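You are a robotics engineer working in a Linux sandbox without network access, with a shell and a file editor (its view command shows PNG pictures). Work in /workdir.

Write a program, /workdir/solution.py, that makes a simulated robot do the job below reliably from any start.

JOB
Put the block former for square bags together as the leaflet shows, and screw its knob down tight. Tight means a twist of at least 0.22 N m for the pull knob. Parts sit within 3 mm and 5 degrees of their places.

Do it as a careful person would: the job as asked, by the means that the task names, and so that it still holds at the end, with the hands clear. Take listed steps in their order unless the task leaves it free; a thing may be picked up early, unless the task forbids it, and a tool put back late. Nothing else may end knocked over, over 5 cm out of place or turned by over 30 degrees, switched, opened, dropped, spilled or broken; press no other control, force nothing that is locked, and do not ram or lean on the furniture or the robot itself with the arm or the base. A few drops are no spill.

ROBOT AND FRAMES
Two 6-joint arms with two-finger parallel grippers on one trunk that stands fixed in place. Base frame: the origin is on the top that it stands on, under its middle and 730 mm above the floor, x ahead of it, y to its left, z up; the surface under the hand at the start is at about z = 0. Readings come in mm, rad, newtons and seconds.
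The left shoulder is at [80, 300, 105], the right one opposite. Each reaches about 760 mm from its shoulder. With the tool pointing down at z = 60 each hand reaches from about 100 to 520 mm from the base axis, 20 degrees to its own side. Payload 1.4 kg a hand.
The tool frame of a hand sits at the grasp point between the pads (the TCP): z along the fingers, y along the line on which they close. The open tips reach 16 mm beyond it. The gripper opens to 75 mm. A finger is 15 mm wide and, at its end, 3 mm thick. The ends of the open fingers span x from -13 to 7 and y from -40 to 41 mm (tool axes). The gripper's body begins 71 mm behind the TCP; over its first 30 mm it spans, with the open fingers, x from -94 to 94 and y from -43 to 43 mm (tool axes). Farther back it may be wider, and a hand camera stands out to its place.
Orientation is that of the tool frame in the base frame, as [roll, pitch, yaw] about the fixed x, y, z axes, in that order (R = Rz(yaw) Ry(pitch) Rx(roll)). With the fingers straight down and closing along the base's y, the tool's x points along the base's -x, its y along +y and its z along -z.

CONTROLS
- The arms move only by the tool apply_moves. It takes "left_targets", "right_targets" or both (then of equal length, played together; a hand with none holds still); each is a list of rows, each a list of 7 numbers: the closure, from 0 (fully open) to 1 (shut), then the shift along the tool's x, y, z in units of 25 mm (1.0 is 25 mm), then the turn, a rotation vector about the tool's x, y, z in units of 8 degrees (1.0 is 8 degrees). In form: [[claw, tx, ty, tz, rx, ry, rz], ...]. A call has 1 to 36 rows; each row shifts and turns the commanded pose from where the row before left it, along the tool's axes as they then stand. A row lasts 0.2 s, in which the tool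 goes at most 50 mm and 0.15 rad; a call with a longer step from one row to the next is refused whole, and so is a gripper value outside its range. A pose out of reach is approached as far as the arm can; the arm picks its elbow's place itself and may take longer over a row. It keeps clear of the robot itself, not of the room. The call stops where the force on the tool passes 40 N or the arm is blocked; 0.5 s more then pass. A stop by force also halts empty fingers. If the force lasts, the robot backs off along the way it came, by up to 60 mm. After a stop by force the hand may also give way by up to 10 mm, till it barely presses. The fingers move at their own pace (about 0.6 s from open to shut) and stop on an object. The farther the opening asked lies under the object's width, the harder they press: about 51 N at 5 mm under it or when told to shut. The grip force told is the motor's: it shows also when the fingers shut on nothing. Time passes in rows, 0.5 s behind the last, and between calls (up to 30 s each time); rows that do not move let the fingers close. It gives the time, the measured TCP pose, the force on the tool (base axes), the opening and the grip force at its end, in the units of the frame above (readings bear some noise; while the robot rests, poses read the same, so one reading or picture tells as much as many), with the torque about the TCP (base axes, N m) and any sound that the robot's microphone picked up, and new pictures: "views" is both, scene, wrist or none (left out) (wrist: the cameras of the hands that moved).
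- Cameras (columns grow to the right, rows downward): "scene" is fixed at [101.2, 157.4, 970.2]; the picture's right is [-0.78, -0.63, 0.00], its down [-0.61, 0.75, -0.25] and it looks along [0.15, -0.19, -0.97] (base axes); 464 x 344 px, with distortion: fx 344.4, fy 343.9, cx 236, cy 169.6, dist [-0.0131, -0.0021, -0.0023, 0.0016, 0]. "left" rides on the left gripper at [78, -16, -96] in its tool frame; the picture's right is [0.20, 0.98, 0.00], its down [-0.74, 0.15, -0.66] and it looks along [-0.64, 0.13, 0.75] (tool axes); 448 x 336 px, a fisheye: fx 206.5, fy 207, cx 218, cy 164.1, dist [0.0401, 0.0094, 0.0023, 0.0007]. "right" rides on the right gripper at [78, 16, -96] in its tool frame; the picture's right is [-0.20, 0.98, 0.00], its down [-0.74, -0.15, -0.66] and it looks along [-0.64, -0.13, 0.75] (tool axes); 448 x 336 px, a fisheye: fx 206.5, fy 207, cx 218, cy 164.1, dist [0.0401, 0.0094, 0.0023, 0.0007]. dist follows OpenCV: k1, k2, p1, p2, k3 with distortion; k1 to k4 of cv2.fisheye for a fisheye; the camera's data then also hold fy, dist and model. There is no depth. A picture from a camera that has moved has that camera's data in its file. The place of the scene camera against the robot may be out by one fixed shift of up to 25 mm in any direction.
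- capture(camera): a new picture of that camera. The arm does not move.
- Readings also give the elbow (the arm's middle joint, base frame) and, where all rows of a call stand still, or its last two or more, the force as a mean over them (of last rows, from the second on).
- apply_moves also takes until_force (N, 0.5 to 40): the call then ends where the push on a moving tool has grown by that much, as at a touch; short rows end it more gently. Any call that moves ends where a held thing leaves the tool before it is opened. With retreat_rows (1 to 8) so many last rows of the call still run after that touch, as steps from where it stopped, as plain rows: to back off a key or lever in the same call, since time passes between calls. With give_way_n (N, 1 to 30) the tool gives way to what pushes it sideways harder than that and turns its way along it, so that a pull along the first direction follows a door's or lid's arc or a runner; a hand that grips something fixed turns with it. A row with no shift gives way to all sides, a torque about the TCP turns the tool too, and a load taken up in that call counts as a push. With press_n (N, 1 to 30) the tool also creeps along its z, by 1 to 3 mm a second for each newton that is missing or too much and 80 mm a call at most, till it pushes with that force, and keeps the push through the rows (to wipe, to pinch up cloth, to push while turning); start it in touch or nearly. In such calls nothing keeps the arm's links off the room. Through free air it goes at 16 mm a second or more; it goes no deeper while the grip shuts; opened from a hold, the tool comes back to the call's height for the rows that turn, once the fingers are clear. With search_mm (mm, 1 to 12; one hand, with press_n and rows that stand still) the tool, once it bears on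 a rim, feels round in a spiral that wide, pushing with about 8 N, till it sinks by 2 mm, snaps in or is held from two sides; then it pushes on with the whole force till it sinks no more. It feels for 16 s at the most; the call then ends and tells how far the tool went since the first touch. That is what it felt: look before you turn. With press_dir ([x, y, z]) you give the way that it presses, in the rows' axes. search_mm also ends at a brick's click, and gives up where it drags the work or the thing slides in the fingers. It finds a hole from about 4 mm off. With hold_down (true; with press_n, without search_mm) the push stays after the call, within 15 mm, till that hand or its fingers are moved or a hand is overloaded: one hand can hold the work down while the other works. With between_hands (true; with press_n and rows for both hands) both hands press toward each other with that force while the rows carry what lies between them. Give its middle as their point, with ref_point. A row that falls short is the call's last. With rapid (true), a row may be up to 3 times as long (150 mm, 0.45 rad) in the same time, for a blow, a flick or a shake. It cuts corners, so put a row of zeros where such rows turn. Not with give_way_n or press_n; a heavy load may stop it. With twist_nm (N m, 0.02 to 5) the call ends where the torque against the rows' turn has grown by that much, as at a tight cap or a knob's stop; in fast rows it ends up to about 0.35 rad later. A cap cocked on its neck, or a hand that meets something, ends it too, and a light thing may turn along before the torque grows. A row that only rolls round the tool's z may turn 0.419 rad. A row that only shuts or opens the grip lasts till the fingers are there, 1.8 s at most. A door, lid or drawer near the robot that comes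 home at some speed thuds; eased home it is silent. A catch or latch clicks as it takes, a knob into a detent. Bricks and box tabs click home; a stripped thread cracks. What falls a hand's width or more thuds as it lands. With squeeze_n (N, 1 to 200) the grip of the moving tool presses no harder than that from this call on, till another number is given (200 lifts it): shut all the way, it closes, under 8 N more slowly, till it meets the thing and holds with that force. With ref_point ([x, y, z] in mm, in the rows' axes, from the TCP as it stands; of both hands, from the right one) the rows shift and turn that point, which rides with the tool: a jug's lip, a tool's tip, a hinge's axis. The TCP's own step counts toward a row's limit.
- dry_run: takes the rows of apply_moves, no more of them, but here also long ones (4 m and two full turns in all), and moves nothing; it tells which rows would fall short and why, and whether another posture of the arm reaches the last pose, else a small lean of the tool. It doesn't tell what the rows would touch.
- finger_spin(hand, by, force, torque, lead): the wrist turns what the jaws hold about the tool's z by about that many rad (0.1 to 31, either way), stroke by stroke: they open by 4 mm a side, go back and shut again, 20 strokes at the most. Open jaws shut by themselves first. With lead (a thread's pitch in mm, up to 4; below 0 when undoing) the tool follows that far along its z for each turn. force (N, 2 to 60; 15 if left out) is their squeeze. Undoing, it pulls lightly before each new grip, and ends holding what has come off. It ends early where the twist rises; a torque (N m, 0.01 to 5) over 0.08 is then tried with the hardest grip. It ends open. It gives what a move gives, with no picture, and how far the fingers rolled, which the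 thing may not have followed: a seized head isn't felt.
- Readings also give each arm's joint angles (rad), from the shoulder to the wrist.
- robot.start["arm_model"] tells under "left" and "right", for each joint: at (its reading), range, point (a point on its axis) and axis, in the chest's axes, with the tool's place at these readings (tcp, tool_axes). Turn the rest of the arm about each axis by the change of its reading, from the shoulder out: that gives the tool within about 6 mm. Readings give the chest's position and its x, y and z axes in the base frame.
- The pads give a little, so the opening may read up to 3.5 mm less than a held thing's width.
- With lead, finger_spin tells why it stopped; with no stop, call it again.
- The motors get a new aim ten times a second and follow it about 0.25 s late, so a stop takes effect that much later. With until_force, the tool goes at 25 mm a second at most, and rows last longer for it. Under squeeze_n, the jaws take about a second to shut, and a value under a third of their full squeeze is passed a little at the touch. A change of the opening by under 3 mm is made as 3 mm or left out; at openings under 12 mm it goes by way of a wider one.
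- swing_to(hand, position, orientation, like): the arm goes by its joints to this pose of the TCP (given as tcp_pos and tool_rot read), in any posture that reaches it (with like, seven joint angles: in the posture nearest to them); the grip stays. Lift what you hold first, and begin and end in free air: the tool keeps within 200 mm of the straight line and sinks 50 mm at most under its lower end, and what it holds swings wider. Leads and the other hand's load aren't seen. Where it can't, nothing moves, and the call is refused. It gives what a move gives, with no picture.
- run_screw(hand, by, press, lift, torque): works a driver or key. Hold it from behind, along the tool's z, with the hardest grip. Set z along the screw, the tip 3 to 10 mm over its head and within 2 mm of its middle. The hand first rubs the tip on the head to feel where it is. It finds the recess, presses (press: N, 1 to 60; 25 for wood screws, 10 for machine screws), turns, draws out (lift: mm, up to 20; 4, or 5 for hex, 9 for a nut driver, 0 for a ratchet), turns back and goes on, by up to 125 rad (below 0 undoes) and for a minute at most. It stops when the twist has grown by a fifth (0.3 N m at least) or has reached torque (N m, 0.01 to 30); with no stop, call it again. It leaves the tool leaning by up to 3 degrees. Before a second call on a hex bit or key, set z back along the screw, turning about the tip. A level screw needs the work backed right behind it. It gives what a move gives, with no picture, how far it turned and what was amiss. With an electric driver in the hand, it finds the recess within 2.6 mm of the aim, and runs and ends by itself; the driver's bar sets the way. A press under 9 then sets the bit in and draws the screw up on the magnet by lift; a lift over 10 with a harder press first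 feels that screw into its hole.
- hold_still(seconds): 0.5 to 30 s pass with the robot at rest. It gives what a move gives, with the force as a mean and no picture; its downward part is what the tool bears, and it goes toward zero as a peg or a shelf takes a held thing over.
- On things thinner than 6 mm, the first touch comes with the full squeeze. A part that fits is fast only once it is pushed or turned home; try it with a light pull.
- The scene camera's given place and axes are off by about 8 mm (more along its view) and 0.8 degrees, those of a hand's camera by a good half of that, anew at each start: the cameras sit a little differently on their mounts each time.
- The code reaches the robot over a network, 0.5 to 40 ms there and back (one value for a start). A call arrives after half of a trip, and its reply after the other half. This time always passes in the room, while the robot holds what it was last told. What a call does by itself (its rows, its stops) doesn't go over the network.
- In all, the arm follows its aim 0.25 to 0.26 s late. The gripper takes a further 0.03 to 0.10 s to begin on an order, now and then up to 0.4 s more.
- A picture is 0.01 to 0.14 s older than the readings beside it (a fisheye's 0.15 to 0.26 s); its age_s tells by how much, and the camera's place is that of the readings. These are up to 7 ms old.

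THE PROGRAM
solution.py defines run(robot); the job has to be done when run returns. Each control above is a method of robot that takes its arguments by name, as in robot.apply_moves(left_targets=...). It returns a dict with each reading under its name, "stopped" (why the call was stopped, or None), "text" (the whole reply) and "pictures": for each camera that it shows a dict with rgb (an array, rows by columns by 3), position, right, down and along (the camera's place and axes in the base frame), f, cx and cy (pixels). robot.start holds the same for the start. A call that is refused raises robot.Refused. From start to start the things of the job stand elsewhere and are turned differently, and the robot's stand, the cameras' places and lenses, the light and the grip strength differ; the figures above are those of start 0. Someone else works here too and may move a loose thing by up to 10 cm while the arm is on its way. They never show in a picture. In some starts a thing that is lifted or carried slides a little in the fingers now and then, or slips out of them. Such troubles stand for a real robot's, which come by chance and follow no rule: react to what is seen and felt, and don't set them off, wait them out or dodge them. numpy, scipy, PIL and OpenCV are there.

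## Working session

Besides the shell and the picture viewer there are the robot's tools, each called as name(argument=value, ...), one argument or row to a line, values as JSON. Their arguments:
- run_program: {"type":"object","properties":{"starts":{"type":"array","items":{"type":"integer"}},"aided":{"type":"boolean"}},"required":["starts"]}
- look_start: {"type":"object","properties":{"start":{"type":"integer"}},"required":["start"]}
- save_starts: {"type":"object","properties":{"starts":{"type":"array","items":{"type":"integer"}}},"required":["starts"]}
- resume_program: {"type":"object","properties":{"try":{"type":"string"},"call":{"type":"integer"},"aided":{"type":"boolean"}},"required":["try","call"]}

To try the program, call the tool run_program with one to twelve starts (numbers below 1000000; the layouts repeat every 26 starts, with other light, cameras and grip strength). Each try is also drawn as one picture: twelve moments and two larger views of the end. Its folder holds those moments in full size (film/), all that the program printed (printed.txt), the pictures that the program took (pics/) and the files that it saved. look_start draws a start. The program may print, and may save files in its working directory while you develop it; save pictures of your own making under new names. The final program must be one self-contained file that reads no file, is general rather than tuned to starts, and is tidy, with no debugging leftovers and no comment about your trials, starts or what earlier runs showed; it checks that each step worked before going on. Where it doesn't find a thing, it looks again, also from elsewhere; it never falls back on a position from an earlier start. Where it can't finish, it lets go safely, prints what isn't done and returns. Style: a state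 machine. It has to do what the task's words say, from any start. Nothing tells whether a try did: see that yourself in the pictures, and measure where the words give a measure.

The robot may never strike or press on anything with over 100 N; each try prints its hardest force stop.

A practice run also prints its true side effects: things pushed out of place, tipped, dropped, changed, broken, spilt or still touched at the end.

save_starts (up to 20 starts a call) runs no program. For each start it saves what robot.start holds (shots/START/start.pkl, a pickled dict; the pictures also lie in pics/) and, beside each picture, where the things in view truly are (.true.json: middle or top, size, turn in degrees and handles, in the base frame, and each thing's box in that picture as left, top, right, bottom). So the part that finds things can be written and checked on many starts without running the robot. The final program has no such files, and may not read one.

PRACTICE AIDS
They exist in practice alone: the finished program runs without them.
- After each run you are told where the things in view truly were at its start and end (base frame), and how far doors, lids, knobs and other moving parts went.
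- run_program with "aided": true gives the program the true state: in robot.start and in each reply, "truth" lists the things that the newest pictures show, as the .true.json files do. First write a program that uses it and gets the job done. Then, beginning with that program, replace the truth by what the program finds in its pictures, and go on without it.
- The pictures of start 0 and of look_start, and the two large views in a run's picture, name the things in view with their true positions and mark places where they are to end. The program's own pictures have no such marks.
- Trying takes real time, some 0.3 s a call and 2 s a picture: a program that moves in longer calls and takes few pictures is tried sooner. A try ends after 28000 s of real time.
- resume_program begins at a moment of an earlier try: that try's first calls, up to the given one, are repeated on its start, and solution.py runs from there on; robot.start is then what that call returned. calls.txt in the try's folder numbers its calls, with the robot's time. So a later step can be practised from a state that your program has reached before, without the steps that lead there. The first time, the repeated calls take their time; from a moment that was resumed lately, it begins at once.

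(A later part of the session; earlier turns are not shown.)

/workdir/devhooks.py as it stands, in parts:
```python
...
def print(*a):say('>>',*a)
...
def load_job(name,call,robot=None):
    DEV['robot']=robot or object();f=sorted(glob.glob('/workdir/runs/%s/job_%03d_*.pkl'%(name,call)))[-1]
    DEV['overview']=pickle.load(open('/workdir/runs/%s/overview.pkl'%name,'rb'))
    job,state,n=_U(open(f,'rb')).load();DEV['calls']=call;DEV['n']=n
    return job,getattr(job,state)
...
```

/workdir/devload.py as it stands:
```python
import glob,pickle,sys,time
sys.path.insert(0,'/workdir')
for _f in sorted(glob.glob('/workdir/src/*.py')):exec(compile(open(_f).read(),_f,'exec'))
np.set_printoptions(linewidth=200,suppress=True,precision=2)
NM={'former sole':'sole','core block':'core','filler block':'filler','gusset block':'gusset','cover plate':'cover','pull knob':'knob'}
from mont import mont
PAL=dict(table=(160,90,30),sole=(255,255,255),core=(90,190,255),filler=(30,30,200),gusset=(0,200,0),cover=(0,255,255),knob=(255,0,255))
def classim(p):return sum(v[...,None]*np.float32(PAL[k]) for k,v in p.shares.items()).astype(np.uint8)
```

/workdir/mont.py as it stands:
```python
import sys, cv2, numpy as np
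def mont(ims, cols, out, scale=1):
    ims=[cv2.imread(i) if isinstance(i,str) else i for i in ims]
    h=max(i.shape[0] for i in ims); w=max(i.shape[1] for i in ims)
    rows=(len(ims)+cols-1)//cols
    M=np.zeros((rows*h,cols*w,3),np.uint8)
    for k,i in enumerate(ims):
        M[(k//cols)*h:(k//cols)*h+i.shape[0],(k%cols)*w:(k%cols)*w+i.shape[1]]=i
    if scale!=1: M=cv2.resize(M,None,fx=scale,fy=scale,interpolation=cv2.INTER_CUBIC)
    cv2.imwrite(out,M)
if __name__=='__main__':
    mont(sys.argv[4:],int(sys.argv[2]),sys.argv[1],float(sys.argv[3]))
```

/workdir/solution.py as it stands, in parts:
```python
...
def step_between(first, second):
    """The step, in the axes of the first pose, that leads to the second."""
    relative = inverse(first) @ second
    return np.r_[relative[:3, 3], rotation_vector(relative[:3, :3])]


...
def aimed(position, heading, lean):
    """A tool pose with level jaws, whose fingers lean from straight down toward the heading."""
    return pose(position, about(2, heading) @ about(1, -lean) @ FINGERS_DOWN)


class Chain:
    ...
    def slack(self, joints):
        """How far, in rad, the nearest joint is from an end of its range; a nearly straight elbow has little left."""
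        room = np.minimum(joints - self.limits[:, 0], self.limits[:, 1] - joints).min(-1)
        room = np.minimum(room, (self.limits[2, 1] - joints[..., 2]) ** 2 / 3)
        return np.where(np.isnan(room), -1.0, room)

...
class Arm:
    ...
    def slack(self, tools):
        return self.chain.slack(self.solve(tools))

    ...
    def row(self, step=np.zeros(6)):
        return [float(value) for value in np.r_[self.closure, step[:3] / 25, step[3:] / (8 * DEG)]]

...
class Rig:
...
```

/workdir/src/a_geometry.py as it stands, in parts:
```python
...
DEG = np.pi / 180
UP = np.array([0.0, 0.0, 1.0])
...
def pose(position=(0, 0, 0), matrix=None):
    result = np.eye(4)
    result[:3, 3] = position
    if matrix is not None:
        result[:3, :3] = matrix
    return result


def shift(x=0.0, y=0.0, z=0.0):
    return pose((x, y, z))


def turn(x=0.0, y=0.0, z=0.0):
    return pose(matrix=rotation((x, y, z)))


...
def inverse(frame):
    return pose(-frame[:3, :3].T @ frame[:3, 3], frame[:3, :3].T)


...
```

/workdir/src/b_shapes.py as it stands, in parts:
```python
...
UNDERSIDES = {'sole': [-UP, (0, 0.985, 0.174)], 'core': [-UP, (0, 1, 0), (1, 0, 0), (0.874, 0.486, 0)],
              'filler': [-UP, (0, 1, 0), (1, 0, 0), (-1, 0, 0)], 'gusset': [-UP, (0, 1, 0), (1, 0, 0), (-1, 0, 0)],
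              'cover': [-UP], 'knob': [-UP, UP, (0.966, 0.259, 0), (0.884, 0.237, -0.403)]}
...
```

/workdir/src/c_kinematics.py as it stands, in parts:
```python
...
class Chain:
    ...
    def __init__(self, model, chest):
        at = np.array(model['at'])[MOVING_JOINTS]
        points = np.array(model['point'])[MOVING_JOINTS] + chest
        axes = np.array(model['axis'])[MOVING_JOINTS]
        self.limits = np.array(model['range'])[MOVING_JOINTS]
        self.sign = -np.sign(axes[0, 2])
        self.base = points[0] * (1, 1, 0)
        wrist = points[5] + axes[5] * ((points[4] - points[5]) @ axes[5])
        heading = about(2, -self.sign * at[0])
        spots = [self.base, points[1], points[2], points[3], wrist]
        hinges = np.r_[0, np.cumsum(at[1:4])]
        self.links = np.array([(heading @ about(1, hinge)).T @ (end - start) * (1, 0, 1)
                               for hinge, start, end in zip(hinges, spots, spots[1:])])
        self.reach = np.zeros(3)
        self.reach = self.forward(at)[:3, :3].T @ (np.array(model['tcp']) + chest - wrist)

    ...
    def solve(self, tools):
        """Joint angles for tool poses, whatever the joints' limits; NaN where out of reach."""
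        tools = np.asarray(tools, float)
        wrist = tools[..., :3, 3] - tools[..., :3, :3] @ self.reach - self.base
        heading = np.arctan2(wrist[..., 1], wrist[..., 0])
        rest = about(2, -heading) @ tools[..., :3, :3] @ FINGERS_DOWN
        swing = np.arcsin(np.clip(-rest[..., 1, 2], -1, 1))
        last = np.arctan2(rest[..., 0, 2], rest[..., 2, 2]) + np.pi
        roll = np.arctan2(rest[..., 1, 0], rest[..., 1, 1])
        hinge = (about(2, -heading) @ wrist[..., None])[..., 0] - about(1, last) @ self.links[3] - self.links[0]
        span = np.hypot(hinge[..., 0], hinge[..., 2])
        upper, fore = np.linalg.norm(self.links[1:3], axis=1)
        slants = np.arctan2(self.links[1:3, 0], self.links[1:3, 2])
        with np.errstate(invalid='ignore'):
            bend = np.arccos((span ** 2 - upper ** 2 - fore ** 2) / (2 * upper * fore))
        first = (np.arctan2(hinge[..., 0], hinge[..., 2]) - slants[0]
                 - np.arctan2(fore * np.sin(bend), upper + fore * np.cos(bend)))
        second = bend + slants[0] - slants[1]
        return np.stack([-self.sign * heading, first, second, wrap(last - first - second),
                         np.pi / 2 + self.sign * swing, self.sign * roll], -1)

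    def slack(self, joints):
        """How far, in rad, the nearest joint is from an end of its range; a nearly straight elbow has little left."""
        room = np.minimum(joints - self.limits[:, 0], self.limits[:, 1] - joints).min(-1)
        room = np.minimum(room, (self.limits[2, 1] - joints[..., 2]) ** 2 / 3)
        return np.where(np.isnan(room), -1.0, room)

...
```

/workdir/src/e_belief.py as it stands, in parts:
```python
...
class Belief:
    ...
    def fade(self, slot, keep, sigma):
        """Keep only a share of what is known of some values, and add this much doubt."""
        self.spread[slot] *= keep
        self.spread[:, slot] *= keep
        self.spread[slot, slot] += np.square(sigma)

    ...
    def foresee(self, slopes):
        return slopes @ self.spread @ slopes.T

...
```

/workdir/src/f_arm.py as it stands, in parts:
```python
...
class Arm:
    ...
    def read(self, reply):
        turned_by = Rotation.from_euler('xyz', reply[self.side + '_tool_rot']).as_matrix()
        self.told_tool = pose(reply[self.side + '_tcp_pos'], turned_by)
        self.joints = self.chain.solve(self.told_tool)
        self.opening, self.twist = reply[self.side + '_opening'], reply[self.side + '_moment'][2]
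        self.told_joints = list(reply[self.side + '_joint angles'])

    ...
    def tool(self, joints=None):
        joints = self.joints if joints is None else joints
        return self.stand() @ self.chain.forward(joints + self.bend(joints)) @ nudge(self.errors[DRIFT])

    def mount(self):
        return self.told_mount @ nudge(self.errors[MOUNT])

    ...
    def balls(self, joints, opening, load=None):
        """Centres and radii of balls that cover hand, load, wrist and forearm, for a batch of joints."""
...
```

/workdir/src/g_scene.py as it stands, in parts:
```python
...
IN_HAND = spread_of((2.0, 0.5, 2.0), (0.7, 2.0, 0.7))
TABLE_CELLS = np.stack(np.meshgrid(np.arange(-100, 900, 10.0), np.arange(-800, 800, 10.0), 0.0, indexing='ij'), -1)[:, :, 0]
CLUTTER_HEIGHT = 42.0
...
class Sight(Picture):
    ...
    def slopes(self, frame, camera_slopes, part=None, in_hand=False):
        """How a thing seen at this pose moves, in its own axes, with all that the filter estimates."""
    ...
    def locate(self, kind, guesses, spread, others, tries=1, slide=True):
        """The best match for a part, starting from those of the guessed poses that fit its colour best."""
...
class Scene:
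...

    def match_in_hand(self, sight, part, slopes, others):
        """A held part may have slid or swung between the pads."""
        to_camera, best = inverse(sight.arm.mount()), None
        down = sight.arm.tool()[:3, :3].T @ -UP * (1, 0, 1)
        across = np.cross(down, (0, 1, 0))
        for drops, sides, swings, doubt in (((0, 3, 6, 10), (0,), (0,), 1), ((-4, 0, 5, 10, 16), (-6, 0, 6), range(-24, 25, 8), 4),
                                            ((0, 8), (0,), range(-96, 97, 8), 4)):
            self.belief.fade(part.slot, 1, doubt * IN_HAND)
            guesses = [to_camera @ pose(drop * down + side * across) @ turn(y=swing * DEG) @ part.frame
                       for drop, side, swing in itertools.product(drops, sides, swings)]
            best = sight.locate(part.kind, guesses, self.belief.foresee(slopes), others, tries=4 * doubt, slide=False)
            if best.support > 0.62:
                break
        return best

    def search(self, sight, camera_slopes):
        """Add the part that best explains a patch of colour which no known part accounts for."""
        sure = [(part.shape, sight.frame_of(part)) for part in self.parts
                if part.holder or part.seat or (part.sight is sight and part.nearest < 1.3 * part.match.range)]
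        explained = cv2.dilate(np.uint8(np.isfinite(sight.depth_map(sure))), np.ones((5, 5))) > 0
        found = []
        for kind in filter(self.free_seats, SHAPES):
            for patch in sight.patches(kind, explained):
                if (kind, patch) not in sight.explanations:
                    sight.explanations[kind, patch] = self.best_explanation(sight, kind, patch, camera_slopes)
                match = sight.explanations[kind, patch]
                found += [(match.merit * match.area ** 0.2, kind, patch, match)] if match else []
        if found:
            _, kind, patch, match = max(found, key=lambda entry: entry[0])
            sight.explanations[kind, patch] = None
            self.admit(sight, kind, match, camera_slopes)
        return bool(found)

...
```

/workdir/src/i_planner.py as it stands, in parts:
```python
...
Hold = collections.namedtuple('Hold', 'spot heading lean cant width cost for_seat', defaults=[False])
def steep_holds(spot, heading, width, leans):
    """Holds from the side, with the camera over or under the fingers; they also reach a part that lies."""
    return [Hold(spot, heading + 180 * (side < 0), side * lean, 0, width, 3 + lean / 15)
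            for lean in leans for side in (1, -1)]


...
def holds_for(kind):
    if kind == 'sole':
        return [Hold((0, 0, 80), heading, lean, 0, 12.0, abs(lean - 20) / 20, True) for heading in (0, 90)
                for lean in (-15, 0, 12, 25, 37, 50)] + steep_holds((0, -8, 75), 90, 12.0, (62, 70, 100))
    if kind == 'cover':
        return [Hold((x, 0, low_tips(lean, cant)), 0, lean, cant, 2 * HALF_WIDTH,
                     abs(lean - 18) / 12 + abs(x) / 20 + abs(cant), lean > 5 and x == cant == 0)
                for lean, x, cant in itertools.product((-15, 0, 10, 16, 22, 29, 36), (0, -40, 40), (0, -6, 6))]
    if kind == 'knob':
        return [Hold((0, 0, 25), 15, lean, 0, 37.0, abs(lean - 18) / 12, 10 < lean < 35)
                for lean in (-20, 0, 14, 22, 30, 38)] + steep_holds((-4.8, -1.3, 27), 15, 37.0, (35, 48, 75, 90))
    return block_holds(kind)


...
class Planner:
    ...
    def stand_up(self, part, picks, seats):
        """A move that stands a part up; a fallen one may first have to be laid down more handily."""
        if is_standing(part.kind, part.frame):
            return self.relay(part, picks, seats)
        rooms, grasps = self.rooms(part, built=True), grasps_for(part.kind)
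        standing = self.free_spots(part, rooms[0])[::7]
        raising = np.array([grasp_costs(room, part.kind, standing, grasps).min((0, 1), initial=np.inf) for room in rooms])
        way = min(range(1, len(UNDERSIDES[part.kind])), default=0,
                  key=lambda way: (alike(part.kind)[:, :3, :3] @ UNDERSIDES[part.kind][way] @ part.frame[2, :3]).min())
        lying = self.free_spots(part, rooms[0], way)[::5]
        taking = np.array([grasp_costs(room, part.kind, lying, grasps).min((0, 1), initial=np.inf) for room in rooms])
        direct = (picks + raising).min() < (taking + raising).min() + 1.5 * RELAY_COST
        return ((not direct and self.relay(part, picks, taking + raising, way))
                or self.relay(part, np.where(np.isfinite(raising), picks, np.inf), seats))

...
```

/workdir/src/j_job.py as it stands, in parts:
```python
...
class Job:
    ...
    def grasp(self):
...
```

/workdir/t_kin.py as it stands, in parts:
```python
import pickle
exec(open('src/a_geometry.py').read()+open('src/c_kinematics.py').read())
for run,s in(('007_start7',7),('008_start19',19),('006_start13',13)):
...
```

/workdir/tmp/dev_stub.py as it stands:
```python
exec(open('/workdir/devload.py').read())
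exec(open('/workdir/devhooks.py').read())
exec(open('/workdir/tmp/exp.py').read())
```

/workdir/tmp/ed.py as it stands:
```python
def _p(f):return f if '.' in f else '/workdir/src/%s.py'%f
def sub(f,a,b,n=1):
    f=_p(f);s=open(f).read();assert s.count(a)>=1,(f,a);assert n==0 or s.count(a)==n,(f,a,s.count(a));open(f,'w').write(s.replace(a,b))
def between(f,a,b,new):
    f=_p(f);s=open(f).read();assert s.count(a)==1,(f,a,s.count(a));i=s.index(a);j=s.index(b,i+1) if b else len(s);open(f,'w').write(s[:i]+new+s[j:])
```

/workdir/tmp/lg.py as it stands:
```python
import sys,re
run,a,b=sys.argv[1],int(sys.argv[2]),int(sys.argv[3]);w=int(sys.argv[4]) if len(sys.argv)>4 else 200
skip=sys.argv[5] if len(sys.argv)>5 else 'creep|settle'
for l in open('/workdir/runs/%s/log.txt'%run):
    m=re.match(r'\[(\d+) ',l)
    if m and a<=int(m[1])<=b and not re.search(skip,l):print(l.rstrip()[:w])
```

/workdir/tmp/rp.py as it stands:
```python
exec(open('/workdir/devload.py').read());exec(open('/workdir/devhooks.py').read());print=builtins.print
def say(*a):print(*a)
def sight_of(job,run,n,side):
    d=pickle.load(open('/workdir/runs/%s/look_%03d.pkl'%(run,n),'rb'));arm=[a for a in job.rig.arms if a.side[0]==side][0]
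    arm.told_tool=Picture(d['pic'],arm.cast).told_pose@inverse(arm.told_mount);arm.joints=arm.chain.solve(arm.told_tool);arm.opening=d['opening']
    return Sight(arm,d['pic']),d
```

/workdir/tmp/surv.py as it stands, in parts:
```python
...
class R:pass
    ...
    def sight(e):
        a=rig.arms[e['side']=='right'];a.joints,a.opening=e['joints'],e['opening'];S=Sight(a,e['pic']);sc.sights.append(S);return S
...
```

```bash
cd /workdir; export OMP_NUM_THREADS=1; cat > tmp/ins2.py <<'EOF'
import sys,re,glob,pickle,numpy as np
np.set_printoptions(precision=2,suppress=True,linewidth=200)
rows=[]
for run in sorted(sum([glob.glob('/workdir/runs/%s*'%a) for a in sys.argv[1:]],[])):
    J={j['call']:j for j in pickle.load(open(run+'/joints.pkl','rb'))}
    L=open(run+'/log.txt').read().split('\n');kind='';last=None
    for i,l in enumerate(L):
        m=re.search(r'>> the (\w+) hand takes the (\w+)',l)
        if m:kind=m[1][0]+m[2][:3];first=True
        m=re.search(r'est \[(.*?)\] yaw (\S+) \| true \[(.*?)\] yaw (\S+) tilt (\S+)',l)
        if m:last=(np.array(m[1].split(),float),float(m[2]),np.array(m[3].split(),float),m[4],m[5])
        if 'STATE insert' in l or 'STATE start_thread' in l:
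            j=i+1;cr=[]
            while 'STATE' not in L[j]:
                if 'creep' in L[j]:cr.append(L[j].split('creep ')[1])
                j+=1
            c=int(l.split()[0][1:])
            if first and last:rows.append((kind[1:],J[c]['after'][2]-.24,run[-2:],c,kind[0],'MISS' if 'try_again' in L[j] else 'ok  ',J[c]['after'][[1,3,4]],last,cr[0].split()[2] if cr else ''))
            first=False
for r in sorted(rows,key=lambda r:r[:2]):print(r[0],'bend %.2f'%r[1],*r[2:7],'est',r[7][0][:2],r[7][1],'true',r[7][2][:2],*r[7][3:],r[8])
EOF
python3 tmp/ins2.py 025 024 | grep -E '^(fil|gus)' | cut -c1-130
```

```text
fil bend 0.58 44 272 l ok   [0.51 1.26 1.59] est [36.7 -0.3] 0.3 true [37.1 -0.7] 0 180 -0.6,0,-0.5
fil bend 0.58 38 137 l ok   [0.55 1.22 1.67] est [36.4 -0. ] 0.1 true [35.5 -0.1] 1 0 -0.2,0.2,0.1
fil bend 0.92 49 144 l MISS [0.34 1.23 1.29] est [36.9  0.7] 0.4 true [37.2  1.3] 1 0 1.7,0,2.9
fil bend 0.93 50 209 l ok   [0.31 1.25 1.18] est [-37.1   0.2] 0.2 true [-36.7   0.3] 0 0 -0.1,0.3,0.8
fil bend 0.94 38 177 l ok   [0.3  1.23 1.67] est [-36.6   0.3] -0.4 true [-36.5   0.6] 0 0 0.3,-0.9,0.1
fil bend 0.94 47 167 r ok   [0.32 1.13 1.4 ] est [-36.3  -0.4] -0.1 true [-36.2   0.2] 0 1 0.3,0.4,1.5
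fil bend 0.98 45 175 l ok   [0.3  1.15 1.36] est [37.  -0.6] -0.1 true [37.3 -0.4] 0 0 0.4,-0.3,-2.1
fil bend 0.99 42 199 l MISS [0.29 1.05 1.53] est [37.2 -0.2] 0.1 true [37.5 -0.4] 0 0 0,-1.4,2.9
fil bend 1.10 49 249 l ok   [0.18 1.32 1.29] est [-36.9  -0.3] -0.2 true [-36.7   0.7] 0 0 -0.4,0.2,1
fil bend 1.11 50 137 r ok   [0.18 1.26 1.16] est [37.  -0.3] 0.2 true [36.9 -0.4] 1 0 -0.5,-0.2,0.4
fil bend 1.15 48 198 r ok   [0.15 1.17 1.35] est [-36.3   0.3] -0.2 true [-35.9  -0.3] 0 0 0.6,-0.2,-1.5
fil bend 1.15 41 134 r ok   [0.11 1.24 1.25] est [37.1  0.4] -0.2 true [36.   0.4] -1 0 0.9,-1.1,1
fil bend 1.16 51 225 l ok   [0.14 1.26 1.38] est [37.1 -0.1] -0.2 true [36.3 -0.3] 0 0 0.2,-0.6,0.8
fil bend 1.17 44 340 l ok   [0.13 1.04 1.59] est [-36.6   0.6] -0.1 true [-36.    0.5] 1 180 0.9,-0.7,0.4
fil bend 1.20 43 199 l ok   [0.12 1.08 1.43] est [36.7 -0.1] -0.3 true [36.3  0.3] 0 0 0.2,-0.3,0.1
fil bend 1.22 32 163 l ok   [0.1  1.15 1.36] est [-36.9   0.3] 0.1 true [-35.9   1.2] 0 0 0.3,-0.9,0.3
fil bend 1.24 52 172 l MISS [0.07 1.12 1.37] est [36.7  0.1] 0.0 true [36.1 -0. ] 0 0 0.2,-1.2,2.6
fil bend 1.29 45 229 l ok   [0.03 1.13 1.31] est [-36.3   0.1] -0.4 true [-35.8   0.1] -1 0 -0.7,-0.8,1.4
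fil bend 1.31 35 261 r ok   [0.01 1.14 1.31] est [-36.9  -0.1] -0.3 true [-37.1   0.5] -1 0 -0.3,0.4,1.3
fil bend 1.32 42 147 l ok   [0.   1.02 1.49] est [-36.4   0.3] -0.1 true [-36.1   0.2] 0 0 0.2,0.3,0.1
fil bend 1.33 53 200 r ok   [0.01 1.07 1.48] est [37.1 -0.3] 0.6 true [36.  -0.5] 0 0 -1.2,0.5,0.4
fil bend 1.33 46 149 r ok   [-0.04  1.19  1.21] est [-36.2  -0.5] 0.3 true [-35.5  -0.9] 0 0 -0.1,1.1,0.6
fil bend 1.34 48 158 l ok   [-0.02  1.12  1.31] est [37.6 -0. ] 0.1 true [37.3 -0.1] 0 0 -0.4,0.1,0.4
fil bend 1.40 46 191 l ok   [-0.11  1.15  1.42] est [36.6  0.1] -0.1 true [35.9  0.3] 1 0 0.3,0.5,-0.1
fil bend 1.44 53 247 l ok   [-0.16  1.41  1.13] est [-36.7  -0.3] 0.1 true [-36.5  -0.5] 0 0 -0.6,0.3,-0.2
fil bend 1.44 51 176 l ok   [-0.12  1.27  1.35] est [-36.7  -0.3] -0.1 true [-36.4   0. ] 0 0 -0.1,-0.9,1
fil bend 1.46 52 131 l ok   [-0.15  1.16  1.32] est [-36.2   0.3] -0.0 true [-36.    0.5] 0 0 1.2,0.5,1.1
fil bend 1.46 35 178 r MISS [-0.18  1.25  1.26] est [36.8  0.7] 0.0 true [36.9  2. ] -1 0 1.2,0.4,3.4
fil bend 1.46 47 208 l ok   [-0.16  1.12  1.29] est [37.  0.] 0.4 true [36.8  0.1] 0 0 0.5,0.9,0.9
fil bend 1.47 43 135 l ok   [-0.15  1.1   1.4 ] est [-36.7  -0.3] -0.2 true [-36.7   1. ] -1 0 0.6,0.2,0
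fil bend 1.59 41 175 l ok   [-0.38  1.25  1.52] est [-36.2  -0.1] -0.3 true [-35.8   0.8] 0 0 -0,-0.1,1.8
fil bend 1.62 32 205 r ok   [-0.4   1.23  1.3 ] est [37.2 -0.1] 0.1 true [37.   0.3] 0 0 0.2,0.2,0.8
gus bend 0.27 44 459 l ok   [0.7  1.38 1.58] est [23.3 -0.6] 0.3 true [22.9 -1.1] 1 1 1.8,-4.4,-0.4
gus bend 0.39 38 329 l ok   [0.68 1.28 1.68] est [22.3 -0. ] -0.2 true [21.8 -0.4] 0 0 -0.5,0,0.5
gus bend 0.51 44 548 l MISS [0.59 1.23 1.58] est [23.   0.2] 0.0 true [23.7  0.9] 0 0 1.1,-1,3.1
gus bend 0.67 42 343 l ok   [0.49 1.25 1.54] est [22.8  0.4] -0.0 true [23.4  0.1] 0 0 0.8,0.5,-0.5
gus bend 0.68 32 250 l ok   [0.5  1.28 1.41] est [22.4  0.3] 0.2 true [21.5  0.8] 1 0 0.6,0.1,1.6
gus bend 0.74 50 250 r ok   [0.45 1.29 1.22] est [23.  -0.1] 0.1 true [23.3 -0.1] 1 0 0.2,0.2,-0.5
gus bend 0.76 41 237 r ok   [0.43 1.24 1.3 ] est [22.5  0.5] 0.1 true [22.1 -0.5] 0 0 -0.2,1.1,2.6
gus bend 0.78 47 307 r ok   [0.44 1.17 1.41] est [22.9 -0.1] -0.2 true [23.2 -0.3] -1 0 0.2,0.7,1.2
gus bend 0.89 53 292 r ok   [0.36 1.13 1.49] est [22.8 -0.3] -0.0 true [23.1 -0.4] 0 0 0.2,-0.7,-0.2
gus bend 1.00 48 310 l ok   [0.16 1.35 1.35] est [22.9  0.2] -0.0 true [22.3  1.1] 1 0 0.7,0.3,0.4
gus bend 1.05 35 360 r ok   [0.2  1.3  1.38] est [22.9  0.3] 0.1 true [22.3 -0.3] 0 0 -0.2,0.8,-1.8
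gus bend 1.07 43 249 l ok   [0.2  1.11 1.43] est [23.1  0.2] 0.0 true [23.1  0.5] 0 0 -0.6,0.7,0.2
gus bend 1.10 46 238 l ok   [0.18 1.06 1.46] est [22.2  0.4] -0.2 true [22.4  1. ] 0 0 0.6,-0.6,0.1
gus bend 1.16 50 317 r ok   [0.13 1.29 1.14] est [22.6  0.2] 0.1 true [22.8  0.4] 0 1 0.7,0.1,1.2
gus bend 1.16 44 417 l ok   [0.11 1.14 1.59] est [22.4  0.1] 0.5 true [21.2  1.4] 0 0 0.2,0.1,-0.5
gus bend 1.17 51 295 l ok   [0.14 1.16 1.36] est [22.7  0.2] 0.1 true [22.2 -0.3] 0 0 0.1,0.2,1
gus bend 1.19 53 334 l ok   [0.08 1.32 1.29] est [22.7  0.3] 0.2 true [22. -0.] 1 0 -0.2,0.1,0.2
gus bend 1.20 42 300 r ok   [0.08 1.27 1.27] est [22.2  0.1] -0.1 true [21.9  0. ] -1 0 0.2,-0.3,-1.6
gus bend 1.22 38 220 l ok   [0.09 1.04 1.7 ] est [22.3  0.6] -0.1 true [22.2  0.7] -1 0 -0.6,0.2,-0.1
gus bend 1.27 49 400 l MISS [0.04 1.23 1.22] est [22.8 -0.2] -0.2 true [23.  -0.9] 0 0 0.4,0.1,3.3
gus bend 1.31 32 297 r ok   [-0.06  1.17  1.44] est [22.3 -0.7] -0.3 true [21.8 -0.8] 0 0 0.6,0.3,0.5
gus bend 1.33 47 252 l ok   [-0.02  1.17  1.34] est [22.7  0.1] -0.2 true [22.7  1.1] 0 0 -0.1,0.7,0.4
gus bend 1.37 49 300 r MISS [-0.06  1.22  1.15] est [21.6 -0.2] -0.8 true [21.1  0.4] -1 1 1,0,3.9
gus bend 1.38 45 275 l MISS [-0.05  1.12  1.3 ] est [22.5  0.4] -0.6 true [21.8  1.4] 0 0 0.1,-1.3,3
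gus bend 1.44 41 302 l ok   [-0.14  1.03  1.55] est [22.5  0.3] -0.4 true [22.2  0.9] 0 0 0.1,-0.1,0
gus bend 1.45 35 316 r ok   [-0.22  1.33  1.29] est [22.5 -0.6] -0.0 true [21.8 -0.7] 1 0 -0.1,-0,-0.8
gus bend 1.46 46 281 l ok   [-0.19  1.17  1.45] est [22.2  0. ] 0.1 true [21.5 -0.1] 0 0 0.4,-0.9,1.2
gus bend 1.47 52 280 r MISS [-0.17  1.3   1.3 ] est [22.7 -0. ] 0.1 true [21.9  0.3] 0 0 0.2,0.6,3.7
gus bend 1.53 45 377 r ok   [-0.29  1.26  1.18] est [22.1 -0.3] -0.1 true [22.  -0.6] 0 0 0.1,-0.3,-1.3
gus bend 1.54 52 233 l ok   [-0.26  1.17  1.32] est [23.   0.2] -0.1 true [21.8 -0.4] 0 0 0.4,-0.8,-0.3
gus bend 1.55 48 241 l ok   [-0.32  1.26  1.25] est [22.8  0.2] 0.0 true [21.7 -0.1] 1 1 -0,0.4,-0.3
gus bend 1.55 43 317 l ok   [-0.24  1.1   1.38] est [21.9  0.2] -0.3 true [22.3  0.5] 0 0 -0,-0.3,0.3
gus bend 1.55 51 369 l ok   [-0.26  1.23  1.26] est [22.5 -0.2] 0.2 true [22.6 -0.5] 0 0 0.2,-0.2,0.5
```

```bash
cd /workdir; export OMP_NUM_THREADS=1; cat > tmp/e1.py <<'EOF'
exec(open('tmp/ed.py').read())
sub('c_kinematics',"        self.reach = np.zeros(3)\n","        self.slants = np.arctan2(self.links[1:3, 0], self.links[1:3, 2])\n        self.straight = self.slants[0] - self.slants[1]\n        self.reach = np.zeros(3)\n")
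sub('c_kinematics',"        slants = np.arctan2(self.links[1:3, 0], self.links[1:3, 2])\n        with","        with")
sub('c_kinematics',"hinge[..., 2]) - slants[0]","hinge[..., 2]) - self.slants[0]")
sub('c_kinematics',"second = bend + slants[0] - slants[1]","second = bend + self.straight")
sub('c_kinematics',"(self.limits[2, 1] - joints[..., 2]) ** 2 / 3","(joints[..., 2] - self.straight) ** 2 / 3")
EOF
python3 tmp/e1.py; cat tmp/plan.py | head -40; python3 mont.py tmp/m.jpg 3 0.6 runs/025_start44/dbg_141.jpg runs/025_start44/dbg_142.jpg runs/025_start44/dbg_143.jpg
```

```text
exec(open('/workdir/tmp/surv.py').read().split("if __name__")[0])
D=dict(start=pickle.load(open('shots/0/start.pkl','rb')))
def make(s):
    r=R();r.start=D['start'];rig=Rig(r);sc=Scene(rig)
    for a in rig.arms:a.joints=a.posture(-35,230,335,42)
    sc.cluttered[:]=False
    for t in LAY[s]:
        F=upright(*t['centre'][:2],t['yaw']*DEG)
        if t['name']=='leaflet':sc.leaflet=F;sc.wall=F@shift(y=130)
        elif t['name'] in NM:p=Part(NM[t['name']],F);rig.belief.enrol(p,doubt_on_table(1,1));sc.parts.append(p)
        else:sc.cluttered|=(np.abs(carry(inverse(F),TABLE_CELLS))[...,:2]<(135,105)).all(-1)
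    return rig,sc
def desc(g):
    z=g.tool[:3,2];return 'l%.0f%s%s'%(np.degrees(np.arccos(-z[2]))*-np.sign(g.tool[2,0]),'x' if abs(g.tool[0,1])>.7 else '','n' if g.opening-g.width<14 else '')
def go(s):
    rig,sc=make(s);P=Planner(sc);t=time.time();out=[]
    try:
        P.choose_site();out.append('site %s %.0f (%.1fs)'%(P.site[:2,3],yaw_of(P.site)/DEG,time.time()-t))
        for _ in range(25):
            todo=[x.kind for n,x in SEATS.items() if n not in sc.seated]
            if not todo:break
            m=P.next_move(todo[0]);c=P.pick_costs(m.part)[rig.arms.index(m.arm),[g is m.grasp for g in grasps_for(m.part.kind)].index(True)]
            out.append('%s%s:%s%s c%.0f'%('' if m.seat else 'RELAY ',m.part.kind[:3],m.arm.side[0],desc(m.grasp),c))
            if m.seat:m.part.frame=P.site@SEATS[m.seat].place;m.part.seat=m.seat;sc.seated[m.seat]=m.part
            else:m.part.frame=m.spot
    except Trouble as e:out.append('TROUBLE '+str(e))
    print(s,' | '.join(out),'%.0fs'%(time.time()-t),flush=True)
if __name__=='__main__':
    from multiprocessing import Pool
    Pool(2).map(go,[int(a) for a in sys.argv[1:]] or range(26),1)
```

View /workdir/tmp/m.jpg

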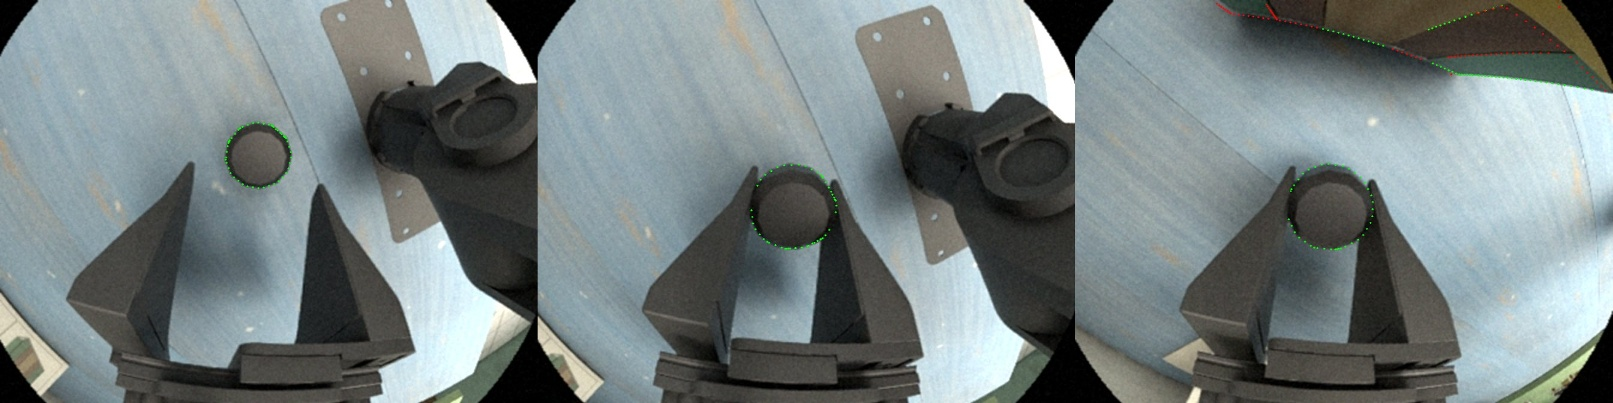

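```bash
cd /workdir; export OMP_NUM_THREADS=1; cat > tmp/e1.py <<'EOF'
exec(open('tmp/ed.py').read())
between('g_scene',"    def match_in_hand(","    def search(",'''    def match_in_hand(self, sight, part, slopes, others):
        """A held part may have slid or swung between the pads; a wilder guess has to fit clearly better."""
        to_camera, own, best = inverse(sight.arm.mount()), slopes[:, part.slot], None
        down = sight.arm.tool()[:3, :3].T @ -UP * (1, 0, 1)
        across = np.cross(down, (0, 1, 0))
        for drops, sides, swings, doubt in SLIPS:
            guesses = [to_camera @ pose(drop * down + side * across) @ turn(y=swing * DEG) @ part.frame
                       for drop, side, swing in itertools.product(drops, sides, swings)]
            spread = self.belief.foresee(slopes) + own @ np.diag(doubt * IN_HAND) ** 2 @ own.T
            match = sight.locate(part.kind, guesses, spread, others, tries=4 * doubt, slide=False)
            if best is None or match.merit > best.merit + 0.08:
                best, added = match, doubt * IN_HAND
            if best.support > 0.62:
                break
        self.belief.fade(part.slot, 1, added)
        return best

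''')
sub('g_scene',"TABLE_CELLS = ","""# Ever wilder guesses of how a held part has moved: mm down, mm aside, degrees of swing, and their doubt
SLIPS = [((0, 3, 6, 10), (0,), (0,), 1), ((-4, 0, 5, 10, 16), (-6, 0, 6), range(-24, 25, 8), 4),
         ((0, 8), (0,), range(-96, 97, 8), 4)]
TABLE_CELLS = """)
sub('i_planner',"""        return [Hold((0, 0, 25), 15, lean, 0, 37.0, abs(lean - 18) / 12, 10 < lean < 35)
                for lean in (-20, 0, 14, 22, 30, 38)] + steep_holds((-4.8, -1.3, 27), 15, 37.0, (35, 48, 75, 90))
""","""        holds = [Hold((0, 0, 25), 15, lean, 0, 37.0, abs(lean - 18) / 12, 10 < lean < 35) for lean in (-20, 0, 14, 22, 30, 38)]
        return (holds + steep_holds((-4.8, -1.3, 27), 15, 37.0, (35, 48, 75, 90))
                + steep_holds((-5.8, -1.55, 16.5), 15, 37.0, (122, 135, 148)))
""")
sub('i_planner',"""        way = min(range(1, len(UNDERSIDES[part.kind])), default=0,
""","""        way = min((way for way, down in enumerate(UNDERSIDES[part.kind]) if abs(down[2]) < 0.9), default=0,
""")
EOF
python3 tmp/e1.py; python3 - <<'EOF'
exec(open('tmp/rp.py').read())
J={j['call']:j for j in pickle.load(open('runs/025_start42/joints.pkl','rb'))}
import glob
for c in (366,381,393,409,427,438,456,472,487):
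    f=sorted(glob.glob('runs/025_start42/job_*_grasp.pkl'));f=[x for x in f if abs(int(x.split('job_')[1][:3])-c)<3]
    if not f:continue
    job,st=load_job('025_start42',int(f[0].split('job_')[1][:3]));a=job.arm
    a.chain.slants=np.arctan2(a.chain.links[1:3,0],a.chain.links[1:3,2]);a.chain.straight=.24014
    g=job.part.frame@job.move.grasp.tool
    for back in (38,0):
        j=a.solve(g@shift(z=-back));C,Rr=a.balls(j[None],job.move.grasp.opening);C=C[0]
        own=np.hypot(*(C-a.chain.base)[:,:2].T)-Rr;post=np.hypot(*C[:,:2].T)-Rr
        print(c,back,j,g[:3,3].round(),'own',own.argmin(),own.min().round(),C[own.argmin()].round(),'post',post.argmin(),post.min().round(),C[post.argmin()].round(),len(Rr))
print(a.chain.base)
EOF
```

```text
366 38 [ 1.03 -0.65  2.52  1.04  1.22 -0.97] [ 102. -161.   19.] own 73 -25.0 [  44. -314.  306.] post 50 141.0 [  76. -138.  160.] 76
366 0 [ 1.13 -0.59  2.64  0.83  1.24 -0.87] [ 102. -161.   19.] own 73 -34.0 [  50. -306.  293.] post 50 127.0 [  70. -125.  125.] 76
381 38 [ 1.03 -0.65  2.52  1.04  1.22 -0.97] [ 102. -161.   19.] own 73 -26.0 [  44. -313.  306.] post 50 141.0 [  76. -138.  160.] 76
381 0 [ 1.13 -0.59  2.64  0.83  1.24 -0.87] [ 102. -161.   19.] own 73 -34.0 [  50. -305.  293.] post 50 127.0 [  70. -125.  125.] 76
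393 38 [ 1.16 -0.58  2.48  1.04  1.33 -0.86] [ 102. -161.   19.] own 73 -38.0 [  52. -300.  313.] post 50 126.0 [  70. -125.  155.] 76
393 0 [ 1.22 -0.51  2.59  0.84  1.34 -0.8 ] [ 102. -161.   19.] own 73 -35.0 [  55. -290.  299.] post 50 116.0 [  65. -116.  119.] 76
409 38 [ 1.16 -0.58  2.48  1.04  1.33 -0.86] [ 102. -161.   19.] own 73 -38.0 [  52. -300.  313.] post 50 126.0 [  70. -125.  155.] 76
409 0 [ 1.22 -0.51  2.59  0.84  1.34 -0.8 ] [ 102. -161.   19.] own 73 -35.0 [  55. -290.  299.] post 50 116.0 [  65. -116.  119.] 76
427 38 [ 1.03 -0.65  2.52  1.04  1.22 -0.97] [ 102. -161.   19.] own 73 -25.0 [  44. -313.  306.] post 50 141.0 [  77. -138.  160.] 76
427 0 [ 1.13 -0.59  2.64  0.83  1.24 -0.87] [ 102. -161.   19.] own 73 -34.0 [  50. -306.  293.] post 50 127.0 [  70. -125.  124.] 76
438 38 [ 1.08 -0.46  2.41  1.1   1.25 -0.97] [ 102. -161.   23.] own 73 -23.0 [  64. -277.  322.] post 51 127.0 [  59. -132.  162.] 76
438 0 [ 1.15 -0.42  2.53  0.91  1.26 -0.89] [ 102. -161.   23.] own 73 -16.0 [  65. -271.  307.] post 50 117.0 [  73. -112.  123.] 76
456 38 [ 0.96 -0.52  2.45  1.1   1.15 -1.09] [ 102. -161.   23.] own 73 -35.0 [  60. -289.  317.] post 50 142.0 [  87. -133.  164.] 76
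456 0 [ 1.06 -0.48  2.57  0.9   1.16 -0.98] [ 102. -161.   23.] own 73 -30.0 [  61. -285.  302.] post 50 127.0 [  77. -122.  129.] 76
472 38 [ 1.03 -0.65  2.52  1.04  1.22 -0.97] [ 102. -161.   19.] own 73 -25.0 [  44. -313.  306.] post 50 141.0 [  76. -138.  160.] 76
472 0 [ 1.13 -0.59  2.64  0.83  1.24 -0.87] [ 102. -161.   19.] own 73 -34.0 [  50. -306.  293.] post 50 127.0 [  70. -125.  124.] 76
487 38 [ 1.18 -0.39  2.36  1.11  1.34 -0.87] [ 102. -161.   23.] own 74 -22.0 [  44. -318.  338.] post 51 113.0 [  53. -119.  156.] 76
487 0 [ 1.23 -0.34  2.49  0.93  1.34 -0.82] [ 102. -161.   23.] own 74 -30.0 [  48. -309.  332.] post 50 107.0 [  68. -103.  116.] 76
[  60.  -300.1    0. ]
```

```bash
cd /workdir; export OMP_NUM_THREADS=1; python3 tmp/lg.py 025_start42 363 400 200 'settle|STATE|look' | head -30; timeout 500 python3 tmp/plan2.py 5 knob 2>&1 | cut -c1-200
```

```text
[363 t614]   MISFIT ccor[0.2, 0.9, 0.9] sfil[0.9, 0.4, 1.3] ffil[0.7, 0.5, 1.0] sgus[1.1, 0.0, 0.6] fgus[1.1, 0.1, 0.3] | TRUE gus(-57,-0,56|0) fil(-35,0,56|0) cor(0,1,56|0) fil(35,1,56|0) gus(58,1,56
[363 t614] >> the right hand takes the cover to its seat
[369 t632]   creep True 2 1.3,0.5,-1 2,2.2,-0.4
[371 t634] REACH ["right hand out of reach, approached as far as the arm can: row 3 (row 3: the arm would meet the robot's body; short by 4.0 mm and 0.0 rad)"]
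[371 t634] >> grasp: the right arm stopped: out of reach
[378 t652] >> the right hand takes the cover to its seat
[383 t668] REACH ["right hand out of reach, approached as far as the arm can: row 4 (row 4: the arm would meet the robot's body; short by 3.0 mm and 0.017 rad)"]
[383 t668] >> grasp: the right arm stopped: out of reach
[390 t685] >> the right hand takes the cover to its seat
[396 t704]   creep True 2 -1.6,-0.6,1.1 0,-0,-1.3
[399 t708] REACH ["right hand out of reach, approached as far as the arm can: row 2 (row 2: the arm would meet the robot's body; short by 4.0 mm and 0.0 rad)"]
[399 t708] >> grasp: the right arm stopped: out of reach
knob 1 5100 [139. 167.] gap 28 LAY kno:ll-135 c15 | UP kno:ll48 c7 | kno:ll14 c0 7s
knob 1 5101 [296.  29.] gap 47 LAY kno:ll-135 c14 | UP kno:ll48 c7 | kno:ll14 c0 8s
knob 1 5102 [430. 310.] gap 220 LAY kno:ll-135 c14 | UP kno:ll48 c7 | kno:ll14 c0 6s
knob 1 5103 [268. 322.] gap 140 LAY kno:ll-135 c14 | UP kno:ll48 c7 | kno:ll14 c0 5s
knob 2 5200 [139.  50.] gap 17 TROUBLE the knob cannot be taken 4s
knob 1 5104 [250.  38.] gap 9 LAY kno:ll-135 c14 | UP kno:ll48 c7 | kno:ll14 c0 7s
knob 2 5201 [426. 128.] gap 63 UP kno:ll-48 c7 | kno:ll14 c0 2s
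knob 2 5202 [251. 135.] gap 30 UP kno:ll48 c7 | kno:ll14 c0 3s
knob 2 5203 [485.  88.] gap 215 LAY kno:ll122 c11 | UP kno:rl48 c7 | kno:ll14 c0 5s
knob 2 5204 [300. 330.] gap 140 UP kno:ll-48 c6 | kno:ll14 c0 3s
knob 3 5301 [552. 252.] gap 74 LAY kno:ll-75 c9 | kno:ll30 c1 3s
knob 3 5300 [273.  24.] gap 16 LAY kno:rl-90n c15 | kno:rl30 c1 5s
knob 3 5302 [326. 254.] gap 171 kno:ll30 c1 0s
knob 3 5303 [332.  13.] gap 64 UP kno:ll-20 c6 | kno:ll14 c0 3s
knob 3 5304 [96. 20.] gap 28 TROUBLE the knob cannot be taken 4s
```

```bash
cd /workdir; cp solution.py tmp/solution_v1.py; cp tmp/dev_stub.py solution.py; cat > tmp/exp.py <<'EOF'
def run(robot):
    rig=Rig(robot);rng=np.random.default_rng(0);out=[]
    for arm in rig.arms[::-1]:
        n=0
        while n<(450 if arm.side=='right' else 150):
            b=rng.uniform(-40,125)*DEG*arm.inward;r=rng.uniform(70,330);z=rng.uniform(18,220)
            spot=arm.chain.base+(r*np.cos(b),r*np.sin(b),z)
            T=aimed(spot,b+rng.uniform(-1.9,1.9),rng.uniform(-35,55)*DEG);j=arm.chain.solve(T)
            if not arm.chain.slack(j)>0.03:continue
            C,Rr=arm.balls(j[None],75);C=C[0][:-5];Rr=Rr[:-5]
            own=(np.hypot(*(C-arm.chain.base)[:,:2].T)-Rr).min();post=(np.hypot(*C[:,:2].T)-Rr).min()
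            if not(20<min(own,post)<120):continue
            n+=1
            try:r=robot.dry_run(**{arm.side+'_targets':[arm.row(step_between(arm.told_tool,T))]});t=r['text']
            except robot.Refused as e:t='REFUSED '+str(e)
            out.append((arm.side,T,j,t))
    pickle.dump(out,open('dry.pkl','wb'))
EOF
```

```text
(no output)
```

run_program(
  starts=[0],
)

```text
start 0: the program ran to its end; ended at 3 s after 600 calls; force stops 0; side effects: none; picture: runs/027_start0/film.png
truly, at the start (base frame, mm): former sole middle [186.0, -58.0, 63.0], turned -83.0 degrees; core block middle [280.0, -177.0, 50.0], turned 150.0 degrees; filler block middle [274.0, 230.0, 50.0], turned 112.0 degrees; gusset block middle [350.0, 202.0, 50.0], turned -175.0 degrees; filler block middle [291.0, -5.0, 50.0], turned 29.0 degrees; gusset block middle [366.0, -283.0, 50.0], turned -76.0 degrees; cover plate middle [475.0, -171.0, 6.0], turned -176.0 degrees; pull knob middle [493.0, 184.0, 18.0], turned 100.0 degrees; banded white bag stack middle [660.0, 510.0, 19.0], turned 2.0 degrees; leaflet middle [661.0, -37.0, 133.0], turned -89.0 degrees
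truly, at the end (base frame, mm): former sole middle [186.0, -58.0, 63.0], turned -83.0 degrees; core block middle [280.0, -177.0, 50.0], turned 150.0 degrees; filler block middle [274.0, 230.0, 50.0], turned 112.0 degrees; gusset block middle [350.0, 202.0, 50.0], turned -175.0 degrees; filler block middle [291.0, -5.0, 50.0], turned 29.0 degrees; gusset block middle [366.0, -283.0, 50.0], turned -76.0 degrees; cover plate middle [475.0, -171.0, 6.0], turned -176.0 degrees; pull knob middle [493.0, 184.0, 18.0], turned 100.0 degrees; banded white bag stack middle [660.0, 510.0, 19.0], turned 2.0 degrees; leaflet middle [661.0, -37.0, 133.0], turned -89.0 degrees
```

```bash
cd /workdir; export OMP_NUM_THREADS=1; echo > tmp/exp.py; cat > tmp/dry.py <<'EOF'
exec(open('tmp/rp.py').read())
import re
D=pickle.load(open('runs/027_start0/dry.pkl','rb'))
class R:pass
r=R();r.start=pickle.load(open('shots/0/start.pkl','rb'));rig=Rig(r)
print(collections.Counter(re.sub(r'[-\d.]+','#',d[3])[:150] for d in D).most_common(6))
rows=[]
for side,T,j,t in D:
    a=[x for x in rig.arms if x.side==side][0];C,Rr=a.balls(j[None],75);C=C[0][:-5];Rr=Rr[:-5]
    own=(np.hypot(*(C-a.chain.base)[:,:2].T)-Rr);post=(np.hypot(*C[:,:2].T)-Rr)
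    m=re.search(r'short by ([\d.]+)',t)
    rows.append((own.min(),post.min(),"body" in t,float(m[1]) if m else 0,C[own.argmin()][2],own.argmin(),j[2],C[post.argmin()][2]))
rows=np.array(rows)
for name,k,o in(('own',0,1),('post',1,0)):
    for lo in range(20,120,10):
        s=rows[(rows[:,k]>=lo)&(rows[:,k]<lo+10)&(rows[:,o]>120)];print(name,lo,len(s),int(s[:,2].sum()))
print(rows[(rows[:,2]>0)&(rows[:,:2].min(1)>55)].round(1)[:40])
EOF
python3 tmp/dry.py
```

```text
[('every row is in reach', 430), ("right hand would fall short: row # (row #: the arm would meet the robot's body; short by # mm and # rad; no clear posture reaches the last pose from h", 97), ("left hand would fall short: row # (row #: the arm would meet the robot's body; short by # mm and # rad; no clear posture reaches the last pose from he", 30), ("right hand would fall short: row # (row #: the arm would meet the robot's body; short by # mm and # rad; another posture of the arm reaches the last p", 27), ("left hand would fall short: row # (row #: the arm would meet the robot's body; short by # mm and # rad; another posture of the arm reaches the last po", 5), ('right hand would fall short: row # (row #: joint # at its end (# is at the shoulder); short by # mm and # rad; no clear posture reaches the last pose ', 4)]
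own 20 33 19
own 30 35 22
own 40 34 19
own 50 32 13
own 60 34 5
own 70 34 1
own 80 28 1
own 90 30 0
own 100 29 0
own 110 35 0
post 20 23 7
post 30 25 12
post 40 9 1
post 50 16 4
post 60 13 0
post 70 14 1
post 80 12 1
post 90 10 1
post 100 8 0
post 110 18 0
[[ 56.9 122.1   1.  120.  170.3  47.    2.3 251.5]
 [ 82.8 104.5   1.   40.  124.1  47.    2.4 124.1]
 [ 56.4 157.2   1.   14.  131.7  23.    2.4 170.8]
 [155.7  78.2   1.  254.  170.3  68.    2.1 116.7]
 [ 67.5 137.2   1.   35.   23.9  26.    2.4  73.1]
 [ 89.3 104.9   1.  209.  259.9  69.    2.4 112.8]
 [ 56.8 109.8   1.  120.  249.1  69.    2.5 276.5]
 [ 77.5 126.2   1.  194.  110.5  23.    2.4 110.5]
 [211.   55.3   1.  158.  151.9  68.    1.8 104.7]
 [ 89.4 106.5   1.   57.   81.4  47.    2.5  81.4]
 [ 57.2 102.7   1.  180.  204.7  69.    2.7 223.3]
 [ 60.4 181.2   1.   23.  100.6  68.    2.6 165.8]
 [ 58.2 109.5   1.  219.  101.3  68.    2.6 166.7]
 [ 62.8 165.9   1.   19.   97.4  26.    2.3 162.6]
 [ 56.7 170.    1.   12.  127.2  47.    2.4 219.7]
 [ 66.4  56.5   1.  103.  162.5  68.    2.4 232.6]
 [ 60.  281.9   1.   13.   92.9  23.    2.5 107.2]
 [ 56.7 194.6   1.   25.  170.1  69.    2.8  32.9]
 [ 57.4 103.7   1.  145.  143.5  21.    2.4 256.3]
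 [ 83.4  91.2   1.  274.   46.6  68.    2.8 142.8]
 [ 90.5  71.5   1.  190.  197.   69.    2.7 145.6]
 [100.8  66.7   1.   91.  101.9  23.    2.4 217.1]
 [ 55.2  64.6   1.   51.  236.   68.    2.3 199.6]
 [ 86.4 132.7   1.   11.  117.6  47.    2.4 117.6]
 [100.6  56.7   1.  153.   43.8  68.    2.7 150. ]
 [ 57.6 106.4   1.  157.  168.3  68.    2.3  85.6]
 [ 71.1  85.8   1.   67.  115.4  23.    2.4 219.2]
 [ 82.9 111.1   1.    6.  186.5  68.    2.3  97.9]
 [123.8  92.3   1.  157.   92.3  23.    2.4 157.9]
 [ 59.4  79.9   1.   43.   68.5  23.    2.6 166.4]
 [ 93.6  56.3   1.   91.   88.7  23.    2.4 181.3]
 [179.   82.4   1.  270.   54.   45.    2.3 158. ]
 [ 63.1 157.2   1.    9.  197.4  69.    2.7 226. ]
 [ 75.4  59.9   1.  171.  150.7  68.    2.3 213.3]
 [ 81.1  56.1   1.  154.  127.4  63.    2.5 215.6]]
```

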